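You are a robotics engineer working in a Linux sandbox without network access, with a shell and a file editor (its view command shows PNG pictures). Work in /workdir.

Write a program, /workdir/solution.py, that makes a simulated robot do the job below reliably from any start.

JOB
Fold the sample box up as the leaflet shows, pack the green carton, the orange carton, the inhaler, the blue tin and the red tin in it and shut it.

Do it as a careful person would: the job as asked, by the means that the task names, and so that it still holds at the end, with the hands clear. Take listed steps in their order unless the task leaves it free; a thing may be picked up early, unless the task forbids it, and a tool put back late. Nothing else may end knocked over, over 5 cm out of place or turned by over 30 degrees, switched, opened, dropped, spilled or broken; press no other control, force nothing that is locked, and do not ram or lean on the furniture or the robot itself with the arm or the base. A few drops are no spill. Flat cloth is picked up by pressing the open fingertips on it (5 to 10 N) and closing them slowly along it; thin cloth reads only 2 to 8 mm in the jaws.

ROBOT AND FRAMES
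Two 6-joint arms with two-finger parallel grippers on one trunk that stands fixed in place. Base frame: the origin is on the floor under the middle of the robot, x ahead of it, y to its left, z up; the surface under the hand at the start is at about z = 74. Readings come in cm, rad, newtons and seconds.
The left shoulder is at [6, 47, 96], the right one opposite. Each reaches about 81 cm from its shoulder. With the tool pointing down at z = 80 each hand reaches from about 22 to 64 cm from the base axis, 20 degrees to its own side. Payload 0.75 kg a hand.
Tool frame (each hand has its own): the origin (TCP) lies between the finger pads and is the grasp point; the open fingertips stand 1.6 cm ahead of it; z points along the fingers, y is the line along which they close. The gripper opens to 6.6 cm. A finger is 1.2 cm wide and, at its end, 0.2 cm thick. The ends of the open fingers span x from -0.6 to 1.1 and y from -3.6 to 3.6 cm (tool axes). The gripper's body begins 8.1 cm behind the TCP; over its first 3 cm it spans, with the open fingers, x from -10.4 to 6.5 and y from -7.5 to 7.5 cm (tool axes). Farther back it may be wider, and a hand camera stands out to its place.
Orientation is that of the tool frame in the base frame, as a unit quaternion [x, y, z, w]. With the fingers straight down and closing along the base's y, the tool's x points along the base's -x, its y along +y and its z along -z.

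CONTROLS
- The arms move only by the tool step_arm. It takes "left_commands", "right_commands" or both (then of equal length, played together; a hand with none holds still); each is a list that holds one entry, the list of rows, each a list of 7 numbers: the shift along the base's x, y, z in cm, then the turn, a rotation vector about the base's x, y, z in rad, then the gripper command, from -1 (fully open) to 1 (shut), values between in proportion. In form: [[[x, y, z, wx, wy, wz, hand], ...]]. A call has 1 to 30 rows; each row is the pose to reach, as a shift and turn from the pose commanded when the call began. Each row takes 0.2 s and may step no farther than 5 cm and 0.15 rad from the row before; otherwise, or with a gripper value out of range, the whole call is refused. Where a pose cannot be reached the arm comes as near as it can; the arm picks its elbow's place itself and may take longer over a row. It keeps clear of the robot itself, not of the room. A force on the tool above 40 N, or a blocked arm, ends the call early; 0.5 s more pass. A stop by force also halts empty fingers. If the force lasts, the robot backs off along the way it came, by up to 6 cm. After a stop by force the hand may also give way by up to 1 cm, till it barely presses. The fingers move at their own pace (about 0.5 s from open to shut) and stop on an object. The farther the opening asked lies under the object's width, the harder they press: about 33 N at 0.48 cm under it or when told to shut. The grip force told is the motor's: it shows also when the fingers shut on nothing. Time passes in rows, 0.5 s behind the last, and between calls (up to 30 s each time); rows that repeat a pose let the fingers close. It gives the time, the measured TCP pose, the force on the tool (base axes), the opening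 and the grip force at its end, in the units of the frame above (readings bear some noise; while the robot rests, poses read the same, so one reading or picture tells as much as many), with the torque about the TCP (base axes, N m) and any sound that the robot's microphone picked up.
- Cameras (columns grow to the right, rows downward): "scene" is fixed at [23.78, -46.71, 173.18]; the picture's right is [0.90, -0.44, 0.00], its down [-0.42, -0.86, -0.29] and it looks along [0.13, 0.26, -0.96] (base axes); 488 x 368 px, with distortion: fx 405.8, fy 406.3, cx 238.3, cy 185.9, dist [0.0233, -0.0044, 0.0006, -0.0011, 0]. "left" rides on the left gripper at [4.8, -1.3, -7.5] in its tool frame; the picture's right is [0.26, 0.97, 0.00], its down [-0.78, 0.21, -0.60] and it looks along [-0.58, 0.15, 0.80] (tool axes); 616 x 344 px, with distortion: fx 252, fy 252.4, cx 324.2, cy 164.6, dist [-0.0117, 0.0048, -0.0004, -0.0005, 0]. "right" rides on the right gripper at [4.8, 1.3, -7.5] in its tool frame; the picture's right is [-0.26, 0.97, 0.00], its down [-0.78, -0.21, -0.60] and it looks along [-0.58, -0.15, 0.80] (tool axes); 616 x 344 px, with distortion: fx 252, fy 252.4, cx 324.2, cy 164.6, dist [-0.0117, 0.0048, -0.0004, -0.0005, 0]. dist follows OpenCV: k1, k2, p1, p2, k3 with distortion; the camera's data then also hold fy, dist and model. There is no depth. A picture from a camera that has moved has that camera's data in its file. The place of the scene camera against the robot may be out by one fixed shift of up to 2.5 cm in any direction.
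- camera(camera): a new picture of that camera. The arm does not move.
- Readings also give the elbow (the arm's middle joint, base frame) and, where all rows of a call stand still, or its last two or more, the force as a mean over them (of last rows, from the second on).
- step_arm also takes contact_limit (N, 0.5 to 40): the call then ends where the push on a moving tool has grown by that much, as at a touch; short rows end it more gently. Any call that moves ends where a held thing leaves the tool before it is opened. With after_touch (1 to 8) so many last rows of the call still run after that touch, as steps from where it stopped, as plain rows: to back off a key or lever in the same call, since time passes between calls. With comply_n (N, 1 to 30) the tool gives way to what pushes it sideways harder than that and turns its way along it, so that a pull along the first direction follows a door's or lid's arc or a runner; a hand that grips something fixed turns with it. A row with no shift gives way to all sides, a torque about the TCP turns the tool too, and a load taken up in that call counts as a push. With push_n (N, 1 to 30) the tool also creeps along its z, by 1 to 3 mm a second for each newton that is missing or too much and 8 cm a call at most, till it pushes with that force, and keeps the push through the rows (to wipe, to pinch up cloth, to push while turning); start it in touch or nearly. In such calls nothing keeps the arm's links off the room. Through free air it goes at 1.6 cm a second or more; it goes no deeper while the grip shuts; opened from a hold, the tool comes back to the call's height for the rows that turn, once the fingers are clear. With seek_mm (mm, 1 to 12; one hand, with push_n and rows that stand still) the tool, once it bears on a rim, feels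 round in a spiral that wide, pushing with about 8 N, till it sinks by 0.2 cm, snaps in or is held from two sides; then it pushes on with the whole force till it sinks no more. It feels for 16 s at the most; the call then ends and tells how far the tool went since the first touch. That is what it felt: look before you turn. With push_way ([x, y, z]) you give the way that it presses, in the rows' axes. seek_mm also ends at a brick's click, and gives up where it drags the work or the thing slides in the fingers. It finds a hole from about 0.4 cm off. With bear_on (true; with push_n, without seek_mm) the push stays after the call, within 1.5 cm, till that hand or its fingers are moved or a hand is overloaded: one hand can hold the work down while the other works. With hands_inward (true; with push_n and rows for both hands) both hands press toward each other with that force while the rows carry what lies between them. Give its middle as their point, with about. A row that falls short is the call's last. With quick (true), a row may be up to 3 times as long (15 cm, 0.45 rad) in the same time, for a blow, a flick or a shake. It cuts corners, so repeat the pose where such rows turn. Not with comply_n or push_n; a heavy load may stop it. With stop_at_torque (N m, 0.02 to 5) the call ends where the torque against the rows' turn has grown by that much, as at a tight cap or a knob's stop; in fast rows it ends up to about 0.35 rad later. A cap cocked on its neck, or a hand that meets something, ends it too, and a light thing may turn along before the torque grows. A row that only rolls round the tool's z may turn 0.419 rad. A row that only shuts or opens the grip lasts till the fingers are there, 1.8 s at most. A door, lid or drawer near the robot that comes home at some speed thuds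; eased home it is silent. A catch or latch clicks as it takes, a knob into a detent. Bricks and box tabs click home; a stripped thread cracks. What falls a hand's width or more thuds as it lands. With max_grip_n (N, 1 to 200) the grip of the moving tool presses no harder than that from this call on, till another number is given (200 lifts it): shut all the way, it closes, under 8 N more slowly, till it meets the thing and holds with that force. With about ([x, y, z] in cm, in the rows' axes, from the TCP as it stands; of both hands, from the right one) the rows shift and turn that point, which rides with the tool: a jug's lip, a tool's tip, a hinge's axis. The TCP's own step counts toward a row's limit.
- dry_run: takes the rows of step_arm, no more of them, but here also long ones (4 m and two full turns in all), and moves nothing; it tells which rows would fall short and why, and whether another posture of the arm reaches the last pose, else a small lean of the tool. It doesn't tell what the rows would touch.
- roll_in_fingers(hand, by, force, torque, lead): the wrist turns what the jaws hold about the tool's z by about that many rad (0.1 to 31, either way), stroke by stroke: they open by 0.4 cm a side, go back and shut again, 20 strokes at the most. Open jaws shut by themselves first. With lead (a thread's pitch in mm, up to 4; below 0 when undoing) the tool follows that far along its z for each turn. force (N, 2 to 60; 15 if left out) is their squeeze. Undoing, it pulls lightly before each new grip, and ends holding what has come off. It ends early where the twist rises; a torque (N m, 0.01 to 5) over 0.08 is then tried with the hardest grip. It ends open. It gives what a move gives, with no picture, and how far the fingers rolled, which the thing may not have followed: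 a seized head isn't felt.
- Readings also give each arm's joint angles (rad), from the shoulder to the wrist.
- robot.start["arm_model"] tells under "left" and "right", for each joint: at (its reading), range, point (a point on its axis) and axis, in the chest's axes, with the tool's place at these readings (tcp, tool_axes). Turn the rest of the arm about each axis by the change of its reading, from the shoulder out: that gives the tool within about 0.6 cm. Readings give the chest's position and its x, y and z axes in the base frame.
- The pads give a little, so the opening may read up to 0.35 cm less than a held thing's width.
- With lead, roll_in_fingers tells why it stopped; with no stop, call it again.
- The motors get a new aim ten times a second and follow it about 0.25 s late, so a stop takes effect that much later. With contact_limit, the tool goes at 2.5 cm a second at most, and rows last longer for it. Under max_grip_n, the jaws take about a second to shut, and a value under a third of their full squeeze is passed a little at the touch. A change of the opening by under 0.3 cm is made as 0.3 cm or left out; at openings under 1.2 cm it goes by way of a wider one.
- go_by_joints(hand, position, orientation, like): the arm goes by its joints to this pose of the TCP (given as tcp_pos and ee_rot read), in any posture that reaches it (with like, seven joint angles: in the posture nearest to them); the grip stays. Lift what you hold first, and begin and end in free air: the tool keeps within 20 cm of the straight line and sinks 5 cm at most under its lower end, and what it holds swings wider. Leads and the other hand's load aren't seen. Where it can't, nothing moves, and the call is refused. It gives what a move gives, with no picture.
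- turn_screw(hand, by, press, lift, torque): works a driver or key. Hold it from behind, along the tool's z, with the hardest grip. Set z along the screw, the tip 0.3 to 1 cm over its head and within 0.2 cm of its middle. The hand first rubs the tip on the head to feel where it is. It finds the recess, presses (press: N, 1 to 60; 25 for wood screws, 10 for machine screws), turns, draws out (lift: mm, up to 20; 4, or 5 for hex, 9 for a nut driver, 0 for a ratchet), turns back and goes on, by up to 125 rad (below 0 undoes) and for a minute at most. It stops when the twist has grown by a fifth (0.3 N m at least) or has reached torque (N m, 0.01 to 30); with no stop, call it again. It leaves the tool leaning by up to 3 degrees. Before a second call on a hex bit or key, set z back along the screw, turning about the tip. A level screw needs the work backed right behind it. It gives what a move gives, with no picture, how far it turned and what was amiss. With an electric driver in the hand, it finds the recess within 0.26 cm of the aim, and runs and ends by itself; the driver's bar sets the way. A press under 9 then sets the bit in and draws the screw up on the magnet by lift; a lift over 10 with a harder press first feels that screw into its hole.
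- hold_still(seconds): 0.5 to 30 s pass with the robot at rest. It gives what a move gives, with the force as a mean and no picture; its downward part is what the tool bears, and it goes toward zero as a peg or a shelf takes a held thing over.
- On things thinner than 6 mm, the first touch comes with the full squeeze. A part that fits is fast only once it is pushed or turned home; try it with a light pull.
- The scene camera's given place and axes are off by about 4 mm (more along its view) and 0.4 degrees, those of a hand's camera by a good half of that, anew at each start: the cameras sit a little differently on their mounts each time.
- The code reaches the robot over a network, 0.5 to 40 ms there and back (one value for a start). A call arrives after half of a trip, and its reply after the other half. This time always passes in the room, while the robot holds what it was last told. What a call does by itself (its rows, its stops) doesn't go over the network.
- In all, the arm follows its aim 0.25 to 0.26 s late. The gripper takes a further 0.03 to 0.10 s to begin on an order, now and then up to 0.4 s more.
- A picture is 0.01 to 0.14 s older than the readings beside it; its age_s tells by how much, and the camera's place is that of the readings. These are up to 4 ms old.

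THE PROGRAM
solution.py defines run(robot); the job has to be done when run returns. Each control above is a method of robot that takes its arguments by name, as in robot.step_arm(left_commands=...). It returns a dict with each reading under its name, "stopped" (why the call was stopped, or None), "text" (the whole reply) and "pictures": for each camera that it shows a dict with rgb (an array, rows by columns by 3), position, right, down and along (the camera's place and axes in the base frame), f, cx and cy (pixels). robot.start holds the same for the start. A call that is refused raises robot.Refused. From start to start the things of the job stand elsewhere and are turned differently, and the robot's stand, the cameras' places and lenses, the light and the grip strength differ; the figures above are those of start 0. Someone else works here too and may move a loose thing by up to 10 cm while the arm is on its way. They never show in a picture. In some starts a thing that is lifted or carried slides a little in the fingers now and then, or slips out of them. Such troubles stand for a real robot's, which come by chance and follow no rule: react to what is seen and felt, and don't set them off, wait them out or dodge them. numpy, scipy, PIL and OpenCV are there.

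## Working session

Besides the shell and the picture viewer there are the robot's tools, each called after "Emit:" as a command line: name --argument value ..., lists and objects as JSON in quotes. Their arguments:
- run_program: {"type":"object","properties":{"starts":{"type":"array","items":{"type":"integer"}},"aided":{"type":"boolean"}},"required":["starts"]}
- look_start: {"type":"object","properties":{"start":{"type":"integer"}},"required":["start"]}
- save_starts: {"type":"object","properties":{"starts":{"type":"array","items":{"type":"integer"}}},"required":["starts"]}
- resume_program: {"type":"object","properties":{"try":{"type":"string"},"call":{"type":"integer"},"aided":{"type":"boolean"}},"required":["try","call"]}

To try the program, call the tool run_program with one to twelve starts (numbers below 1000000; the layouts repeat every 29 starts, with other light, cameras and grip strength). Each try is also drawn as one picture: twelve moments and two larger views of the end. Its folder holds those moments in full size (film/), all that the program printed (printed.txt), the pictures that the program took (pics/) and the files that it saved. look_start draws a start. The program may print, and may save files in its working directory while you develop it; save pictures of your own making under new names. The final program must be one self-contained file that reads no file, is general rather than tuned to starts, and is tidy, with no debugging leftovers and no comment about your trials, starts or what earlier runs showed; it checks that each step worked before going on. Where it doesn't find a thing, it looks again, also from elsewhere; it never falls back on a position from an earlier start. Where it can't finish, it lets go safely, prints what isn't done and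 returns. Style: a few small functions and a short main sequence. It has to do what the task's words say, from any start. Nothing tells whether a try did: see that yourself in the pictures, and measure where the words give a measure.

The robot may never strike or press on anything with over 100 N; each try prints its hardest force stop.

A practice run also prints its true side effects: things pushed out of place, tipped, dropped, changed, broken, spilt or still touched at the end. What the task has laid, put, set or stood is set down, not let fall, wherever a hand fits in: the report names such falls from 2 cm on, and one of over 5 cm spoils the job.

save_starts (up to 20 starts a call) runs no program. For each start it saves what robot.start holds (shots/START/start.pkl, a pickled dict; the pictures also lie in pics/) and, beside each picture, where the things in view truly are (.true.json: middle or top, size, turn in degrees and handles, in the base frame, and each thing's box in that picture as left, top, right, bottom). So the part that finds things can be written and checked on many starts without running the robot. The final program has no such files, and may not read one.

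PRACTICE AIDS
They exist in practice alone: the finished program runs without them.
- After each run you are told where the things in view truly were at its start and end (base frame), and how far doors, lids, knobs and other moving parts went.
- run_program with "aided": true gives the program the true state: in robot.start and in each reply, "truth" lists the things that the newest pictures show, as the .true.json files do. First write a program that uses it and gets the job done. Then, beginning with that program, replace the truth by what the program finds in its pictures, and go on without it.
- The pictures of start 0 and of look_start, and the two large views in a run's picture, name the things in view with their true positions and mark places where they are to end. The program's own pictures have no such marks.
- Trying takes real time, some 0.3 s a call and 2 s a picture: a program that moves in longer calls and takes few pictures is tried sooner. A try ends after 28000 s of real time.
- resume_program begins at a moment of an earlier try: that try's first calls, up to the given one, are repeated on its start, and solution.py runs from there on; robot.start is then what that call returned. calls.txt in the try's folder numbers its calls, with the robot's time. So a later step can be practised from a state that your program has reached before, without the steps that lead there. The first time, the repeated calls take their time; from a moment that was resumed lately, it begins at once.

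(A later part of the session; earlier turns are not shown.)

```bash
cd /workdir; ls; ls dev runs | head -80; cat dev/core.py
```

```text
dev
m.png
pics
runs
s0.png
shots
solution.py
start0
stats.py
stats2.py
stats3.py
dev:
D.pkl
D2.pkl
__pycache__
arm0.py
core.py
devkit.py
kin.py
rect.py
t1.py
t10.py
t11.py
t2.py
t3.py
t4.py
t5.py
t6.py
t7.py
t8.py
t9.py
top.py
track.py

runs:
003_start4
004_start30
005_start30
006_start29
007_start10
007_start3
007_start32
008_start3
009_start10
010_start10
011_start10
012_start10
013_start10
014_start10
015_start10
016_start10
017_start10
018_start34
018_start5
019_start5
020_start5
021_start5
022_start5
023_start5
import cv2
import numpy as np
from numpy.linalg import inv, norm
from scipy.spatial.transform import Rotation

X, Y, Z = np.eye(3)
DEG = np.pi / 180
TABLE = 74.0


# ---------------------------------------------------------------- geometry

def rot(v):
    return cv2.Rodrigues(np.asarray(v, float))[0]


def rotvec(R):
    return Rotation.from_matrix(R).as_rotvec()


def pose(R=np.eye(3), p=(0, 0, 0)):
    T = np.eye(4)
    T[:3, :3], T[:3, 3] = R, p
    return T


def twist(d):
    return pose(rot(d[:3]), d[3:])


def at(T, p):
    return np.asarray(p, float) @ T[:3, :3].T + T[:3, 3]


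def turn(axis, angle, point):
    """The motion that turns about a line."""
    R, point = rot(np.asarray(axis) * angle), np.asarray(point, float)
    return pose(R, point - R @ point)


def shift(*p):
    return pose(p=p)


def unit(v):
    return np.asarray(v, float) / norm(v)


# ---------------------------------------------------------------- arm kinematics (sign: right 1, left -1)

LIMITS = np.array([[-3.05, 3.05], [-1.81, 1.22], [0.035, 3.1], [-3.05, 3.05], [-1.83, 2.19], [-3.05, 3.05]])
LINKS = ((0, 0, 0), (6, 0, 30), (0, 0, 30), (0, 0, 0), (0, 0, 0), (0, 0, 19.97))
MOUNT = {'right': twist([-0.448, -0.582, 1.759, 4.8, 1.3, -7.5]), 'left': twist([-0.544, -0.418, 1.264, 4.8, -1.3, -7.5])}
SIGN = {'right': 1, 'left': -1}


def chain(sign, q):
    """The frames behind each joint; the last is the tool's."""
    T, frames = shift(6, -47 * sign, 96), []
    for axis, angle, link in zip((Z * sign, Y, Y, Z * sign, Y, Z * sign), q, LINKS):
        R = rot(axis * angle)
        T = T @ pose(R, R @ link)
        frames.append(T)
    return frames


def fk(sign, q):
    return chain(sign, q)[-1]


def ik(sign, T):
    """Joint angles, elbow up. Beyond its reach the arm is taken as stretched."""
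    w = T[:3, 3] - LINKS[5][2] * T[:3, 2] - (6, -47 * sign, 96)
    upper, bend = np.hypot(6, 30), np.arctan2(6, 30)
    elbow = np.arccos(np.clip((w @ w - upper ** 2 - 900) / (60 * upper), -1, 1))
    lift = np.arctan2(np.hypot(w[0], w[1]), w[2]) - np.arctan2(30 * np.sin(elbow), upper + 30 * np.cos(elbow))
    waist = np.arctan2(w[1], w[0])
    M = (rot(Z * waist) @ rot(Y * (lift + elbow))).T @ T[:3, :3]
    roll, pitch, spin = np.arctan2(M[1, 2], M[0, 2]), np.arccos(np.clip(M[2, 2], -1, 1)), np.arctan2(M[2, 1], -M[2, 0])
    return np.array([waist * sign, lift - bend, elbow + bend, roll * sign, pitch, spin * sign])


# ---------------------------------------------------------------- the box: u across, v toward the front wall, z up

CARD = 0.3


def _panels():
    """name: (parent, point on the crease, crease axis, outline of the flat blank)"""
    def both(*pts):
        return list(pts) + [(-u, v) for u, v in pts[::-1]]
    P = {'base': (None, (0, 0), X, both((9.15, -7.16), (9.15, 7.16))),
         'front': ('base', (0, 7.16), X, both((9.3, 7.16), (9.3, 12.06))),
         'top': ('front', (0, 12.06), X, both((8.86, 12.06), (8.86, 12.74))),
         'inner': ('top', (0, 12.74), X, both((8.86, 12.74), (8.57, 17.43))),
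         'back': ('base', (0, -7.16), -X, both((9.15, -12.04), (9.15, -7.16))),
         'lid': ('back', (0, -12.04), -X, both((8.68, -25.36), (8.68, -12.04))),
         'flap': ('lid', (0, -25.36), -X, both((7.0, -29.35), (8.17, -25.36)))}
    for s, n in ((1, 'far '), (-1, 'near ')):
        def one(*pts):
            return [(s * u, v) for u, v in pts][::s]
        P[n + 'side'] = ('base', (s * 9.15, 0), -s * Y, one((9.15, -6.83), (14.02, -6.83), (14.02, 6.83), (9.15, 6.83)))
        P[n + 'front ear'] = (n + 'side', (0, 6.83), X,
                              one((9.45, 6.83), (13.83, 6.83), (13.83, 10.8), (12.83, 12.79), (9.45, 12.79)))
        P[n + 'back ear'] = (n + 'side', (0, -6.83), -X,
                             one((9.45, -12.49), (12.83, -12.49), (13.83, -10.5), (13.83, -6.83), (9.45, -6.83)))
        P[n + 'wing'] = ('lid', (s * 8.68, 0), -s * Y, one((8.68, -24.65), (12.74, -23.07), (12.74, -17.2), (11.69, -15.15),
                                                          (10.42, -13.51), (9.6, -13.0), (8.68, -12.75)))
        P[n + 'tab'] = ('inner', (0, 17.43), X, one((3.35, 17.41), (6.75, 17.41), (6.65, 17.73), (3.45, 17.73)))
    return P


PANELS = _panels()
NAMES = list(PANELS)
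OUTLINE, STEP, LINE = range(3)


def panel_frames(angles):
    """For each panel, the motion from the flat blank (its mid-plane at z = 0) into the box frame."""
    F = []
    for (parent, point, axis, _), angle in zip(PANELS.values(), angles):
        F.append(F[NAMES.index(parent)] @ turn(axis, angle, (*point, 0)) if parent else shift(0, 0, CARD / 2))
    return np.array(F)


class Edges:
    """Points along the card's edges, creases and slots, and the faces that hide them."""

    def __init__(self):
        self.faces, rows = [], []
        self.moved_by = np.zeros((len(NAMES), len(NAMES)))
        for k, (name, (parent, point, axis, outline)) in enumerate(PANELS.items()):
            if parent:
                self.moved_by[k] = self.moved_by[NAMES.index(parent)]
                self.moved_by[k, k] = 1
            A = np.c_[np.array(outline), np.zeros(len(outline))]
            D = np.roll(A, -1, 0) - A
            N = np.cross(D / norm(D, axis=1)[:, None], Z)
            self.faces.append((np.r_[N, [Z, -Z]], np.r_[(N * A).sum(1), CARD / 2, CARD / 2]))
            for a, d, n in zip(A, D, N):
                crease = parent not in (None, 'front', 'top', 'inner') and abs(n @ axis) + abs((a - (*point, 0)) @ n) < 0.01
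                count = max(1, int(norm(d) / 0.6))
                rows += [[k, *(a + d * (i + 0.5) / count + Z * up * CARD / 2), *unit(d), *n, up, crease and up > 0]
                         for i in range(count) for up in (1, -1)]
        rows += [[0, s * u, 6.45, 0.05, *X, *Y, 1, 2] for s in (1, -1) for u in np.linspace(3.8, 6.3, 5)]
        rows = np.array(rows)
        self.panel, self.point, self.along, self.out = rows[:, 0].astype(int), rows[:, 1:4], rows[:, 4:7], rows[:, 7:10]
        self.up, self.crease, self.slot = rows[:, 10], rows[:, 11] == 1, rows[:, 11] == 2

    def cast(self, F, eye, rays):
        depth = np.full(len(rays), np.inf)
        for T, (N, offset) in zip(F, self.faces):
            N = N @ T[:3, :3].T
            slope = rays @ N.T + 1e-12
            t = (offset - N @ (eye - T[:3, 3])) / slope
            enter, leave = np.where(slope < 0, t, 0).max(1), np.where(slope > 0, t, np.inf).min(1)
            depth = np.where(enter < leave, np.minimum(depth, enter), depth)
        return depth

    def visible(self, pic, C, angles):
        """The edges that a camera at C (box frame) sees: pixels, normals, kinds, widths and Jacobians."""
        F = panel_frames(angles)
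        R = F[self.panel, :3, :3]
        P, along, out = (np.einsum('nij,nj->ni', R, v) for v in (self.point, self.along, self.out))
        P += F[self.panel, :3, 3]
        eye, face = C[:3, 3], R[:, :, 2] * self.up[:, None]
        view = P - eye
        a, b, dist = (face * view).sum(1), (out * view).sum(1), norm(view, axis=1)
        line = (self.crease & (np.abs(angles[self.panel]) < 0.15) | self.slot) & (a < 0)
        q = view @ C[:3, :3]
        px = pixels(pic, q)
        i = np.flatnonzero((line | (a * b < 0) & ~self.slot) & (q[:, 2] > 2) & inside(pic, px, 4))
        i = i[self.cast(F, eye, view[i] / dist[i, None]) > dist[i] - np.where(self.slot[i], 0.35, 0.05)]
        side = np.cross(along[i], view[i])
        slant = norm(side, axis=1)
        side *= (np.sign(((out + face)[i] * side).sum(1)) / slant)[:, None]
        tangent, across, outward = (pixels(pic, q[i] + 0.05 * v @ C[:3, :3]) - px[i] for v in (along[i], out[i], side))
        n = tangent[:, ::-1] * (-1, 1)
        n *= (np.sign((n * outward).sum(1)) / norm(n, axis=1))[:, None]
        behind = np.array([self.cast(F, eye, view[i] / dist[i, None] + side * off)
                           for off in (1 / pic['f'], 3 / pic['f'] + 0.4 / dist[i, None])])
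        step = (behind > dist[i] + 0.8).all(0) & np.isfinite(behind[0])
        kind = np.select([line[i], np.isinf(behind).all(0), step], [LINE, OUTLINE, STEP], -1)
        width = np.where(kind == LINE, np.maximum(1, np.abs((across * n).sum(1)) * 2.9), 1)
        keep = (kind >= 0) & (slant > 0.25 * dist[i])
        i, n = i[keep], n[keep]
        g = pic['f'] / q[i, 2:] * np.c_[n, -(n * q[i, :2]).sum(1) / q[i, 2]]
        axes = np.array([T[:3, :3] @ p[2] for T, p in zip(F, PANELS.values())])
        points = np.array([at(T, (*p[1], 0)) for T, p in zip(F, PANELS.values())])
        by_angle = np.einsum('nkj,nj->nk', np.cross(axes, P[i, None] - points), g @ C[:3, :3].T) * self.moved_by[self.panel[i]]
        return px[i], n, kind[keep], width[keep], np.c_[np.cross(g, q[i]), -g], by_angle, self.panel[i]


EDGES = Edges()


# ---------------------------------------------------------------- pictures

def pixels(pic, q):
    x, y = q[..., 0] / q[..., 2], q[..., 1] / q[..., 2]
    k1, k2, p1, p2 = pic.get('dist', np.zeros(4))[:4]
    r = np.minimum(x * x + y * y, 4)
    d = 1 + k1 * r + k2 * r * r
    return np.stack([pic['f'] * (x * d + 2 * p1 * x * y + p2 * (r + 2 * x * x)) + pic['cx'],
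                     pic.get('fy', pic['f']) * (y * d + p1 * (r + 2 * y * y) + 2 * p2 * x * y) + pic['cy']], -1)


def inside(pic, px, margin):
    return ((px > margin) & (px < np.array(pic['rgb'].shape[1::-1]) - 1 - margin)).all(-1)


def given_pose(pic):
    u, _, v = np.linalg.svd(np.array([pic['right'], pic['down'], pic['along']]).T)
    return pose(u @ v, pic['position'])


def channels(pic):
    """Brownness, brightness and a mask of the robot's dark parts."""
    im = cv2.GaussianBlur(pic['rgb'].astype(np.float32), (0, 0), 0.8) + 6
    brown, top = np.log(im[..., 0] / im[..., 2]), im.max(2)
    dark = ((top < 85) & (brown < 0.3) | (top < 40)).astype(np.uint8)
    dark = cv2.dilate(cv2.morphologyEx(dark, cv2.MORPH_OPEN, np.ones((5, 5))), np.ones((7, 7)))
    return np.dstack([brown, np.log(im.mean(2)), dark]).astype(np.float32)


def match(img, px, n, kind, width, reach):
    """Search along each normal. Gives the offset, whether an edge was found, and whether the place is in view."""
    s = np.arange(-reach - 4, reach + 4.01, 0.5)
    profile = 0
    for o in (-1.5, 0, 1.5):
        m = (px[:, None] + (n[:, None] * s[:, None] + n[:, None, ::-1] * (-o, o)) * width[:, None, None]).astype(np.float32)
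        profile = profile + cv2.remap(img, m[..., 0], m[..., 1], cv2.INTER_LINEAR, borderValue=(0, 0, 9)) / 3

    def tap(channel, *offsets):
        return np.array([profile[:, 8 + k:len(s) - 8 + k, channel] for k in offsets])
    flanks = tap(1, -7, 7)
    e = np.choose(kind[:, None], [(tap(0, -3, -2) - tap(0, 2, 3)).mean(0) / 0.1, np.abs(tap(1, -2) - tap(1, 2))[0] / 0.06,
                                  ((flanks.min(0) + flanks.mean(0)) / 2 - tap(1, 0)[0]) / 0.035])
    hidden, s = tap(2, -3, 0, 3).sum(0) > 0.01, s[8:-8]
    peak = (e >= np.roll(e, 1, 1)) & (e > np.roll(e, -1, 1)) & (e > 1) & ~hidden
    score = peak * np.minimum(e, 3) * np.exp(-0.85 * (s / reach) ** 2)
    j, r = score[:, 1:-1].argmax(1) + 1, np.arange(len(px))
    a, b, c = e[r, j - 1], e[r, j], e[r, j + 1]
    seen = ~hidden[:, len(s) // 2]
    return (s[j] + 0.25 * np.clip((a - c) / np.minimum(a - 2 * b + c, -1e-6), -1, 1)) * width, (score[r, j] > 0) & seen, seen


# ---------------------------------------------------------------- what is known: calibration, box pose, crease angles

class Belief:
    """A Kalman filter over joint offsets, camera mounts, the box's pose and its crease angles."""
    JOINTS = {'right': slice(0, 6), 'left': slice(12, 18)}
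    CAMERA = {'right': slice(6, 12), 'left': slice(18, 24), 'scene': slice(24, 30)}
    BOX, ANGLES = slice(30, 36), slice(36, 36 + len(NAMES))

    def __init__(self):
        arm = np.r_[np.array([1, 0.6, 0.6, 2, 1.5, 2.5]) * DEG, [0.3 * DEG] * 3, [0.3] * 3]
        sd = np.r_[arm, arm, [0.5 * DEG] * 3, [1.5] * 3, np.full(6 + len(NAMES), 1e-4)]
        self.x, self.P = np.zeros(len(sd)), np.diag(sd ** 2)

    def reset(self, index, value, sd):
        self.P[index, :] = self.P[:, index] = 0
        self.x[index], self.P[index, index] = value, sd ** 2

    def place(self, x, y, yaw, sd, sd_yaw):
        for k, (value, s) in enumerate(((0, 1e-4), (0, 1e-4), (yaw, sd_yaw), (x, sd), (y, sd), (TABLE, 1e-3))):
            self.reset(self.BOX.start + k, value, s)

    def nudged(self, sd, sd_yaw):
        """The box may have slid on the table."""
        k = self.BOX.start + np.arange(2, 5)
        self.P[k, k] += np.array([sd_yaw * DEG, sd, sd]) ** 2

    def expect(self, name, degrees, sd):
        self.reset(self.ANGLES.start + NAMES.index(name), degrees * DEG, sd * DEG)

    def angle(self, name):
        return self.x[self.ANGLES][NAMES.index(name)] / DEG

    def doubt(self, name):
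        return np.sqrt(np.diag(self.P)[self.ANGLES][NAMES.index(name)]) / DEG

    def box(self, x=None):
        b = (self.x if x is None else x)[self.BOX]
        return pose(rot(Z * b[2]) @ rot((b[0], b[1], 0)), b[3:])

    def panel(self, name):
        return panel_frames(self.x[self.ANGLES])[NAMES.index(name)]

    def camera(self, name, pic, x=None):
        """Where the camera that took this picture truly was."""
        x = self.x if x is None else x
        C = given_pose(pic)
        if name in SIGN:
            read = C @ inv(MOUNT[name])
            q = ik(SIGN[name], read)
            C = fk(SIGN[name], q + x[self.JOINTS[name]]) @ inv(fk(SIGN[name], q)) @ C
        return C @ twist(x[self.CAMERA[name]])

    def fit(self, name, pic, reaches):
        """Fit the box to a picture. Gives the new state, its covariance, and how well the edges were met."""
        img, size = channels(pic), len(self.x)
        play = np.repeat([0.08 * DEG, 0.04] if name in SIGN else [0.01 * DEG, 0.01], 3)
        W = np.diag(np.r_[np.zeros(size), play ** -2.])
        W[:size, :size] = inv(self.P)
        x0 = np.r_[self.x, np.zeros(6)]

        def view(x):
            return inv(self.box(x)) @ self.camera(name, pic, x) @ twist(x[size:])
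        x, back = x0.copy(), inv(view(x0))
        A = np.zeros((6, len(x)))
        for k in np.r_[self.JOINTS.get(name, []), self.CAMERA[name], self.BOX, size:size + 6].astype(int):
            D = back @ view(x0 + 1e-5 * (np.arange(len(x)) == k))
            A[:, k] = np.array([D[2, 1], D[0, 2], D[1, 0], *D[:3, 3]]) / 1e-5
        for reach in reaches:
            px, n, kind, width, by_camera, by_angle, panel = EDGES.visible(pic, view(x), x[self.ANGLES])
            if len(px) < 5:
                return None
            offset, found, seen = match(img, px, n, kind, width, reach)
            J = by_camera @ A
            J[:, self.ANGLES] = by_angle
            dx = np.zeros(len(x))
            for k in range(5):
                sd = max(0.7, reach / (2 + k)) * np.sqrt(width)
                w = (found & ((kind == OUTLINE) | (reach <= 10))) / (1 + ((offset - J @ dx) / sd) ** 2) ** 2 / (4 * sd ** 2)
                H = J.T @ (J * w[:, None]) + W
                dx = np.linalg.solve(H, J.T @ (w * offset) - W @ (x - x0))
            x += dx
        met = found & (np.abs(offset - J @ dx) < 1.5 * np.sqrt(width))
        return dict(x=x[:size], P=inv(H)[:size, :size], px=px, kind=kind, met=met, seen=seen, panel=panel)

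    def update(self, name, pic, reaches=(14, 10, 7, 4, 3, 3)):
        f = self.fit(name, pic, reaches)
        if f:
            self.x, self.P = f['x'], (f['P'] + f['P'].T) / 2
        return f


# ---------------------------------------------------------------- moving

OPEN, TIP = 6.6, np.array([0.2, 0, 1.6])
SOFT = np.array([0.145, 0.145, 0.145, 0.6, 0.45, 0.6]) * DEG    # a joint's give, for each N m of load
STICK = np.array([0.13, 0.22, 0.25, 0.2, 0.24, 0.19]) * DEG     # what friction holds back without load
RUB = np.array([0.05, 0.09, 0.055, 0.1, 0.1, 0.1]) * DEG        # and for each N m


def loads(sign, q, push):
    """The joints' torques from the arm's weight and from a push of the fingertips."""
    F = [shift(6, -47 * sign, 96)] + chain(sign, q)
    p = np.array([T[:3, 3] for T in F])
    forces = ((1, (p[1] + p[2]) / 2, -7.8 * Z), (2, (p[2] + p[3]) / 2, -7.8 * Z), (5, at(F[6], -11 * Z), -8.3 * Z),
              (5, at(F[6], TIP), -np.asarray(push, float)))
    return np.array([sum(F[j][:3, :3] @ axis @ np.cross(point - p[j], force) for last, point, force in forces if j <= last)
                     for j, axis in enumerate((Z * sign, Y, Y, Z * sign, Y, Z * sign))]) / 100


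class Arm:
    """Moves the true tool along poses, leading each joint by what its give and its friction hold back."""

    def __init__(self, robot, belief, side):
        self.robot, self.belief, self.side, self.sign = robot, belief, side, SIGN[side]
        self.reading, self.width = robot.start, robot.start[side + '_gripper_width']
        self.wanted, self.drag, self.push = self.joints(), np.zeros(6), np.zeros(3)
        self.aim = self.command(self.wanted, self.drag, self.push)

    def joints(self):
        return np.delete(self.reading[self.side + '_joint angles'], 2)

    def offsets(self):
        return self.belief.x[Belief.JOINTS[self.side]]

    def pose(self):
        return fk(self.sign, self.joints() + self.offsets())

    @property
    def goal(self):
        return fk(self.sign, self.wanted + self.offsets())

    def opening(self):
        return self.reading[self.side + '_gripper_width']

    def command(self, q, drag, push):
        load = loads(self.sign, q, push)
        return fk(self.sign, q - SOFT * load + drag * (STICK + RUB * np.abs(load)))

    def move(self, *stops, speed=12, push=(0, 0, 0), free=False, rest=0, **options):
        """Go through the stops: poses, openings, or (pose, opening). Gives False if the robot stopped short."""
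        rows, A, w0, drag, pushed = [], self.goal, self.width, self.drag, self.push
        q0 = self.joints() if free else self.wanted
        for stop in stops:
            B, w1 = stop if isinstance(stop, tuple) else (A, stop) if np.isscalar(stop) else (stop, w0)
            d, r = B[:3, 3] - A[:3, 3], rotvec(B[:3, :3] @ A[:3, :3].T)
            count = int(np.ceil(max(norm(d) / (0.2 * speed), norm(r) / min(0.1, 0.02 * speed), norm(push - pushed) / 8, 1)))
            for f in np.arange(1, count + 1) / count:
                q = ik(self.sign, pose(rot(r * f) @ A[:3, :3], A[:3, 3] + d * f)) - self.offsets()
                drag, q0 = np.clip(drag + (q - q0) / (0.1 * DEG), -1, 1), q
                rows.append((self.command(q, drag, pushed + (push - pushed) * f), w0 + (w1 - w0) * f, q, drag))
            A, w0, pushed = B, w1, np.array(push, float)
        rows += rows[-1:] * rest
        self.push = pushed
        for i in range(0, len(rows), 30):
            part = rows[i:i + 30]
            commands = [[*(T[:3, 3] - self.aim[:3, 3]), *rotvec(T[:3, :3] @ self.aim[:3, :3].T),
                         float(np.clip(1 - 2 * w / OPEN, -1, 1))] for T, w, _, _ in part]
            self.reading = self.robot.step_arm(**{self.side + '_commands': [commands]}, **options)
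            self.aim, self.width, self.wanted, self.drag = part[-1]
            if self.reading['stopped']:
                self.wanted, self.push = self.joints(), np.zeros(3)
                self.aim = fk(self.sign, self.wanted)
                return False
        if free:
            read, meant = fk(self.sign, self.joints()), fk(self.sign, self.wanted)
            self.aim = pose(self.aim[:3, :3] @ rot(0.5 * rotvec(meant[:3, :3].T @ read[:3, :3])),
                            self.aim[:3, 3] + 0.5 * np.clip(read[:3, 3] - meant[:3, 3], -0.6, 0.6))
        return True

    def settle(self, tolerance=0.12):
        """In free air: correct till the tool is where it is meant to be."""
        for _ in range(4):
            if norm(self.pose()[:3, 3] - self.goal[:3, 3]) < tolerance:
                break
            self.move(self.goal, free=True)
```

```bash
cd /workdir; cat dev/devkit.py; echo ------; cat solution.py
```

```text
import pickle, os, time
from core import *
np.set_printoptions(precision=2,suppress=True,linewidth=170)
TRUE={'front':'front wall','top':'wall top','inner':'inner wall','back':'back wall','lid':'lid','flap':'lid flap'}
for a,b in (('far','left'),('near','right')):
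    TRUE.update({a+' side':b+' side',a+' front ear':b+' front ear',a+' back ear':b+' back ear',a+' wing':b+' lid wing'})
SHORT={n:''.join(w[0] for w in n.split()).upper() if ' ' in n else n for n in TRUE}
class Proxy:
    def __init__(s,robot,n=0): s._r=robot; s.n=n; s.start=robot.start; s.Refused=robot.Refused; s.last=robot.start; s.log=[]; s.pics=[]
    def __getattr__(s,name):
        f=getattr(s._r,name)
        def call(**kw):
            r=f(**kw); s.n+=1; s.last=r
            if name=='camera': s.pics.append((s.n,kw['camera'],r['pictures'][kw['camera']],r.get('truth')))
            else:
                s.log.append((s.n,name,kw,{k:v for k,v in r.items() if k!='pictures'}))
                ex=[l for l in r['text'].split('\n') if not l.startswith(('left','right','chest','t:','stop'))]
                if r.get('stopped') or ex: print('  !',s.n,r.get('stopped'),ex)
            return r
        return call
def truth(robot):
    T={t['name'].replace('sample box ',''):t for t in robot.last.get('truth') or []}
    b=T.get('sample box'); s=''
    if b: s='box %s %s tilt %s | '%(b['centre'],round((b['yaw']+360)%360-180),b['tilt'])
    return s+' '.join('%s=%.1f'%(SHORT[n],T[m]['now']) for n,m in TRUE.items() if m in T and abs(T[m]['now'])>0.25)
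def believed(b):
    x=b.x[b.BOX]
    return 'box [%.1f %.1f] %.1f | '%(x[3],x[4],x[2]/DEG)+' '.join('%s=%d~%d'%(SHORT[n],round(b.angle(n)),b.doubt(n)) for n in TRUE if abs(b.angle(n))>0.25)
def draw(pic,f,sc=1,label=''):
    im=cv2.resize(np.ascontiguousarray(pic['rgb'][:,:,::-1]),None,fx=sc,fy=sc,interpolation=cv2.INTER_CUBIC)
    if f:
        for p,t,ok,s in zip(f['px'],f['kind'],f['met'],f['seen']):
            if s: cv2.circle(im,tuple(((p+0.5)*sc-0.5).round().astype(int)),1,((0,255,0),(255,255,0),(0,255,255))[t] if ok else (0,0,255),-1)
    cv2.putText(im,label,(4,16),0,0.55,(255,0,255),2)
    return im
def grid(ims,n):
    ims=list(ims); h=max(i.shape[0] for i in ims); w=max(i.shape[1] for i in ims)
    ims=[cv2.copyMakeBorder(i,0,h-i.shape[0],0,w-i.shape[1],0) for i in ims]
    while len(ims)%n: ims.append(ims[0]*0)
    return np.vstack([np.hstack(ims[i:i+n]) for i in range(0,len(ims),n)])
class Dev:
    def __init__(s,robot,ck=None):
        s.robot=Proxy(robot); s.b=Belief(); s.ims=[]
        s.R=Arm(s.robot,s.b,'right'); s.L=Arm(s.robot,s.b,'left')
        if ck:
            d=pickle.load(open('/workdir/runs/'+ck,'rb')); s.robot.n=d['n']; s.b.x,s.b.P=d['x'],d['P']
            s.R.__dict__.update(d['R']); s.L.__dict__.update(d['L'])
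    def ck(s,name):
        f=lambda a:{k:v for k,v in a.__dict__.items() if k not in('robot','belief')}
        pickle.dump(dict(n=s.robot.n,x=s.b.x,P=s.b.P,R=f(s.R),L=f(s.L)),open(name+'.pkl','wb')); print('CK',name,s.robot.n)
    def look(s,name,label='',fit=True,**kw):
        pic=s.robot.camera(camera=name)['pictures'][name]
        f=s.b.update(name,pic,**kw) if fit else None
        s.ims.append(draw(pic,f,label='%d %s'%(s.robot.n,label)))
        if fit: print('look',s.robot.n,name,label,*(('met %d/%d'%(f['met'].sum(),f['seen'].sum()),believed(s.b)) if f else ()),'|| TRUE',truth(s.robot))
    def state(s,a,label=''):
        Bi=inv(s.b.box()); T=a.pose()
        print('  ',s.robot.n,label,a.side[0],'tip',at(Bi@T,(0,0,1.6)),'err',Bi[:3,:3]@(T[:3,3]-a.goal[:3,3]),'rot',Bi[:3,:3]@rotvec(T[:3,:3]@a.goal[:3,:3].T)/DEG,'w',a.opening(),'gf',a.reading[a.side+'_grip_force'],'F',Bi[:3,:3]@a.reading[a.side+'_wrist_force'],'|',truth(s.robot))
    def end(s,n=3):
        if s.ims: cv2.imwrite('views.png',grid(s.ims,n))
        pickle.dump((s.robot.log,s.robot.pics),open('log.pkl','wb'))
DOWN=np.diag([-1.,1,-1])
def reach_ok(a,T,m=0.08):
    q=ik(a.sign,T)
    return q[2]>0.45 and np.all(q>LIMITS[:,0]+m) and np.all(q<LIMITS[:,1]-m) and abs(q[3])<1.8 and q[4]>0.3
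def calibrate(d,NR=8,NL=6):
    rng=np.random.default_rng(1); R,L=d.R,d.L
    box=[t for t in d.robot.start['truth'] if t['name']=='sample box'][0]; c=np.array(box['centre'])
    d.b.place(c[0],c[1],((box['yaw']+360)%360-180)*DEG,0.3,DEG)
    L.move(pose(DOWN,(32,32,105)),free=True)
    for a,N in ((R,NR),(L,NL)):
        n=0
        for it in range(20000):
            if n>=N: break
            tilt=rng.uniform(-0.6,0.6,2) if a is R else rng.uniform(-0.9,0.9,2)
            Rm=rot([*tilt,0])@rot(Z*rng.uniform(-1.7,1.7))@DOWN
            look=Rm@np.array([-0.42,-0.15*a.sign,0.9])
            if look[2]>-0.7: continue
            cam=c+[*rng.uniform(-6,6,2),0]+(Y*5 if a is L else 0)-look*rng.uniform(22,28)
            p=cam-Rm@np.array([4.8,1.3*a.sign,-7.5]); T=pose(Rm,p); wr=p-20*Rm[:,2]
            if p[2]<82 or p[0]<26 or p[0]>42 or wr[0]>45 or wr[0]<22 or not reach_ok(a,T): continue
            w=rotvec(Rm@a.goal[:3,:3].T)
            if n and not 0.6<norm(w)<1.4: continue
            if not all(reach_ok(a,pose(rot(w*f)@a.goal[:3,:3],a.goal[:3,3]*(1-f)+p*f)) for f in (0.25,0.5,0.75)): continue
            a.move(T,free=True); err(d,a); d.look(a.side,reaches=(22,22,14,14,8,4,3,3)); n+=1
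        a.move(pose(DOWN,(32,-35*a.sign,98)),free=True)
    d.look('scene',reaches=(16,12,8,4,3,3)); print(d.b.x[:30]); d.ims=[]
def tool(z,y,tip,offset=0):
    """The tool pose whose fingers point along z and close along y, with the point `offset` along y from the tips' middle at tip."""
    z=unit(z); y=unit(np.asarray(y,float)-z*(z@y)); R=np.array([np.cross(y,z),y,z]).T
    return pose(R,np.asarray(tip,float)-R@(TIP+Y*offset))
def tips(d,a):
    T=inv(d.b.box())@a.pose(); w=a.opening()/2
    return at(T,TIP-Y*w),at(T,TIP+Y*w)
def watch(d,a,eye,target):
    look=unit(np.array(target,float)-eye); right=unit(np.cross(look,Z)); C=pose(np.array([right,np.cross(look,right),look]).T,eye)
    best=None
    for spin in np.arange(0,360,10)*DEG:
        T=C@pose(rot(Z*spin))@inv(MOUNT[a.side])
        if reach_ok(a,T) and (best is None or T[2,2]<best[2,2]): best=T
    return best
def st(d,a,label=''):
    Bi=inv(d.b.box()); T=a.pose()
    print(d.robot.n,label,a.side[0],'tips',*tips(d,a),'w',a.opening(),'gf',a.reading[a.side+'_grip_force'],'F',(Bi[:3,:3]@a.reading[a.side+'_wrist_force']).round(),'|',truth(d.robot))
def lean(a,p,deg):
    """Finger direction leaning from the arm's shoulder toward p."""
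    h=unit(np.r_[np.asarray(p)[:2]-(6,-47*a.sign),0])
    return h*np.sin(deg*DEG)-Z*np.cos(deg*DEG), np.cross(Z,h)

def err(d,a,label=''):
    T=a.pose(); print(d.robot.n,label,a.side[0],'err',T[:3,3]-a.goal[:3,3],(rotvec(T[:3,:3]@a.goal[:3,:3].T)/DEG).round(1),'dq',(a.joints()-a.wanted)/DEG)
def tbox(robot):
    b=[t for t in robot.last['truth'] if t['name']=='sample box'][0]
    ax=[t for t in robot.last['truth'] if t['name'] in('sample box front wall','sample box back wall','sample box left side','sample box right side')]
    yaw=(b['yaw']-180)*DEG
    if ax:
        a=np.arctan2(ax[0]['axis'][1],ax[0]['axis'][0]); yaw+=(a-yaw+np.pi/4)%(np.pi/2)-np.pi/4
    return pose(rot(Z*yaw),(*b['centre'][:2],74))
def tang(robot,n):
    return [t['now'] for t in robot.last['truth'] if t['name']=='sample box '+TRUE[n]][0]
class Track:
    def __init__(s,d,T0=None): s.d=d; s.K=d.b.box()@inv(T0 if T0 is not None else tbox(d.robot))
    def __call__(s):
        B=s.K@tbox(s.d.robot); s.d.b.x[32:35]=np.arctan2(B[1,0],B[0,0]),B[0,3],B[1,3]; return s.d.b.box()
------
import sys; sys.path.insert(0,'/workdir/dev')
from devkit import *
def run(robot):
    d=Dev(robot,'019_start5/cal.pkl'); R,L=d.R,d.L; tr=Track(d); B=tr()
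    L.move(watch(d,L,at(B,(9,31,9)),at(B,(9,0,2))),free=True)
    def S(phi,w,z=0.3,u=8.0):
        y=np.array([np.cos(phi*DEG),0,np.sin(phi*DEG)])
        return B@tool((y[2],0,-y[0]),-y,(u,0,z),w/2)
    R.move(S(-4,6.6,8),free=True); R.move(S(-4,6.6,1.5),free=True); d.look('left',fit=False)
    for k in range(5):
        B=tr(); th=tang(d.robot,'far side'); P=-(28 if k==0 else 22)*Z
        R.move(S(-4,6.6,1.5),free=True); R.move(S(-4,6.6,0.3),speed=4); R.move(S(-4,6.6,0.3),push=P)
        w=1.15+4.87*np.cos(th*DEG)
        R.move((S(-3,w),w),push=P); 
        R.move(0,max_grip_n=15 if k==0 else 10,rest=2,push=P); tr(); st(d,R,'shut'); 
        u=tips(d,R)[1][0]; B=tr()
        for phi in (20,38):
            R.move(S(phi,R.opening()-0.1,u=u),speed=8,push=P); tr(); st(d,R,str(phi))
        d.look('left',fit=False)
        w=R.opening()
        R.move(S(10,w,u=u),speed=8,push=P*0.7); tr(); st(d,R,'back')
        R.move((S(0,6.6,1,u=u-0.3),6.6),rest=2); tr(); st(d,R,'open')
    d.end()
```

```bash
cd /workdir; ls start0/pics pics shots/5 shots/5/pics; cat shots/5/pics/000_scene.true.json | python3 -c "
import json,sys
for t in json.load(sys.stdin): print(t)" | cut -c1-420
```

```text
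pics:

shots/5:
pics
start.pkl

shots/5/pics:
000_left.json
000_left.png
000_left.true.json
000_right.json
000_right.png
000_right.true.json
000_scene.json
000_scene.png
000_scene.true.json

start0/pics:
000_left.json
000_left.png
000_right.json
000_right.png
000_scene.json
000_scene.png
time_s
things
```

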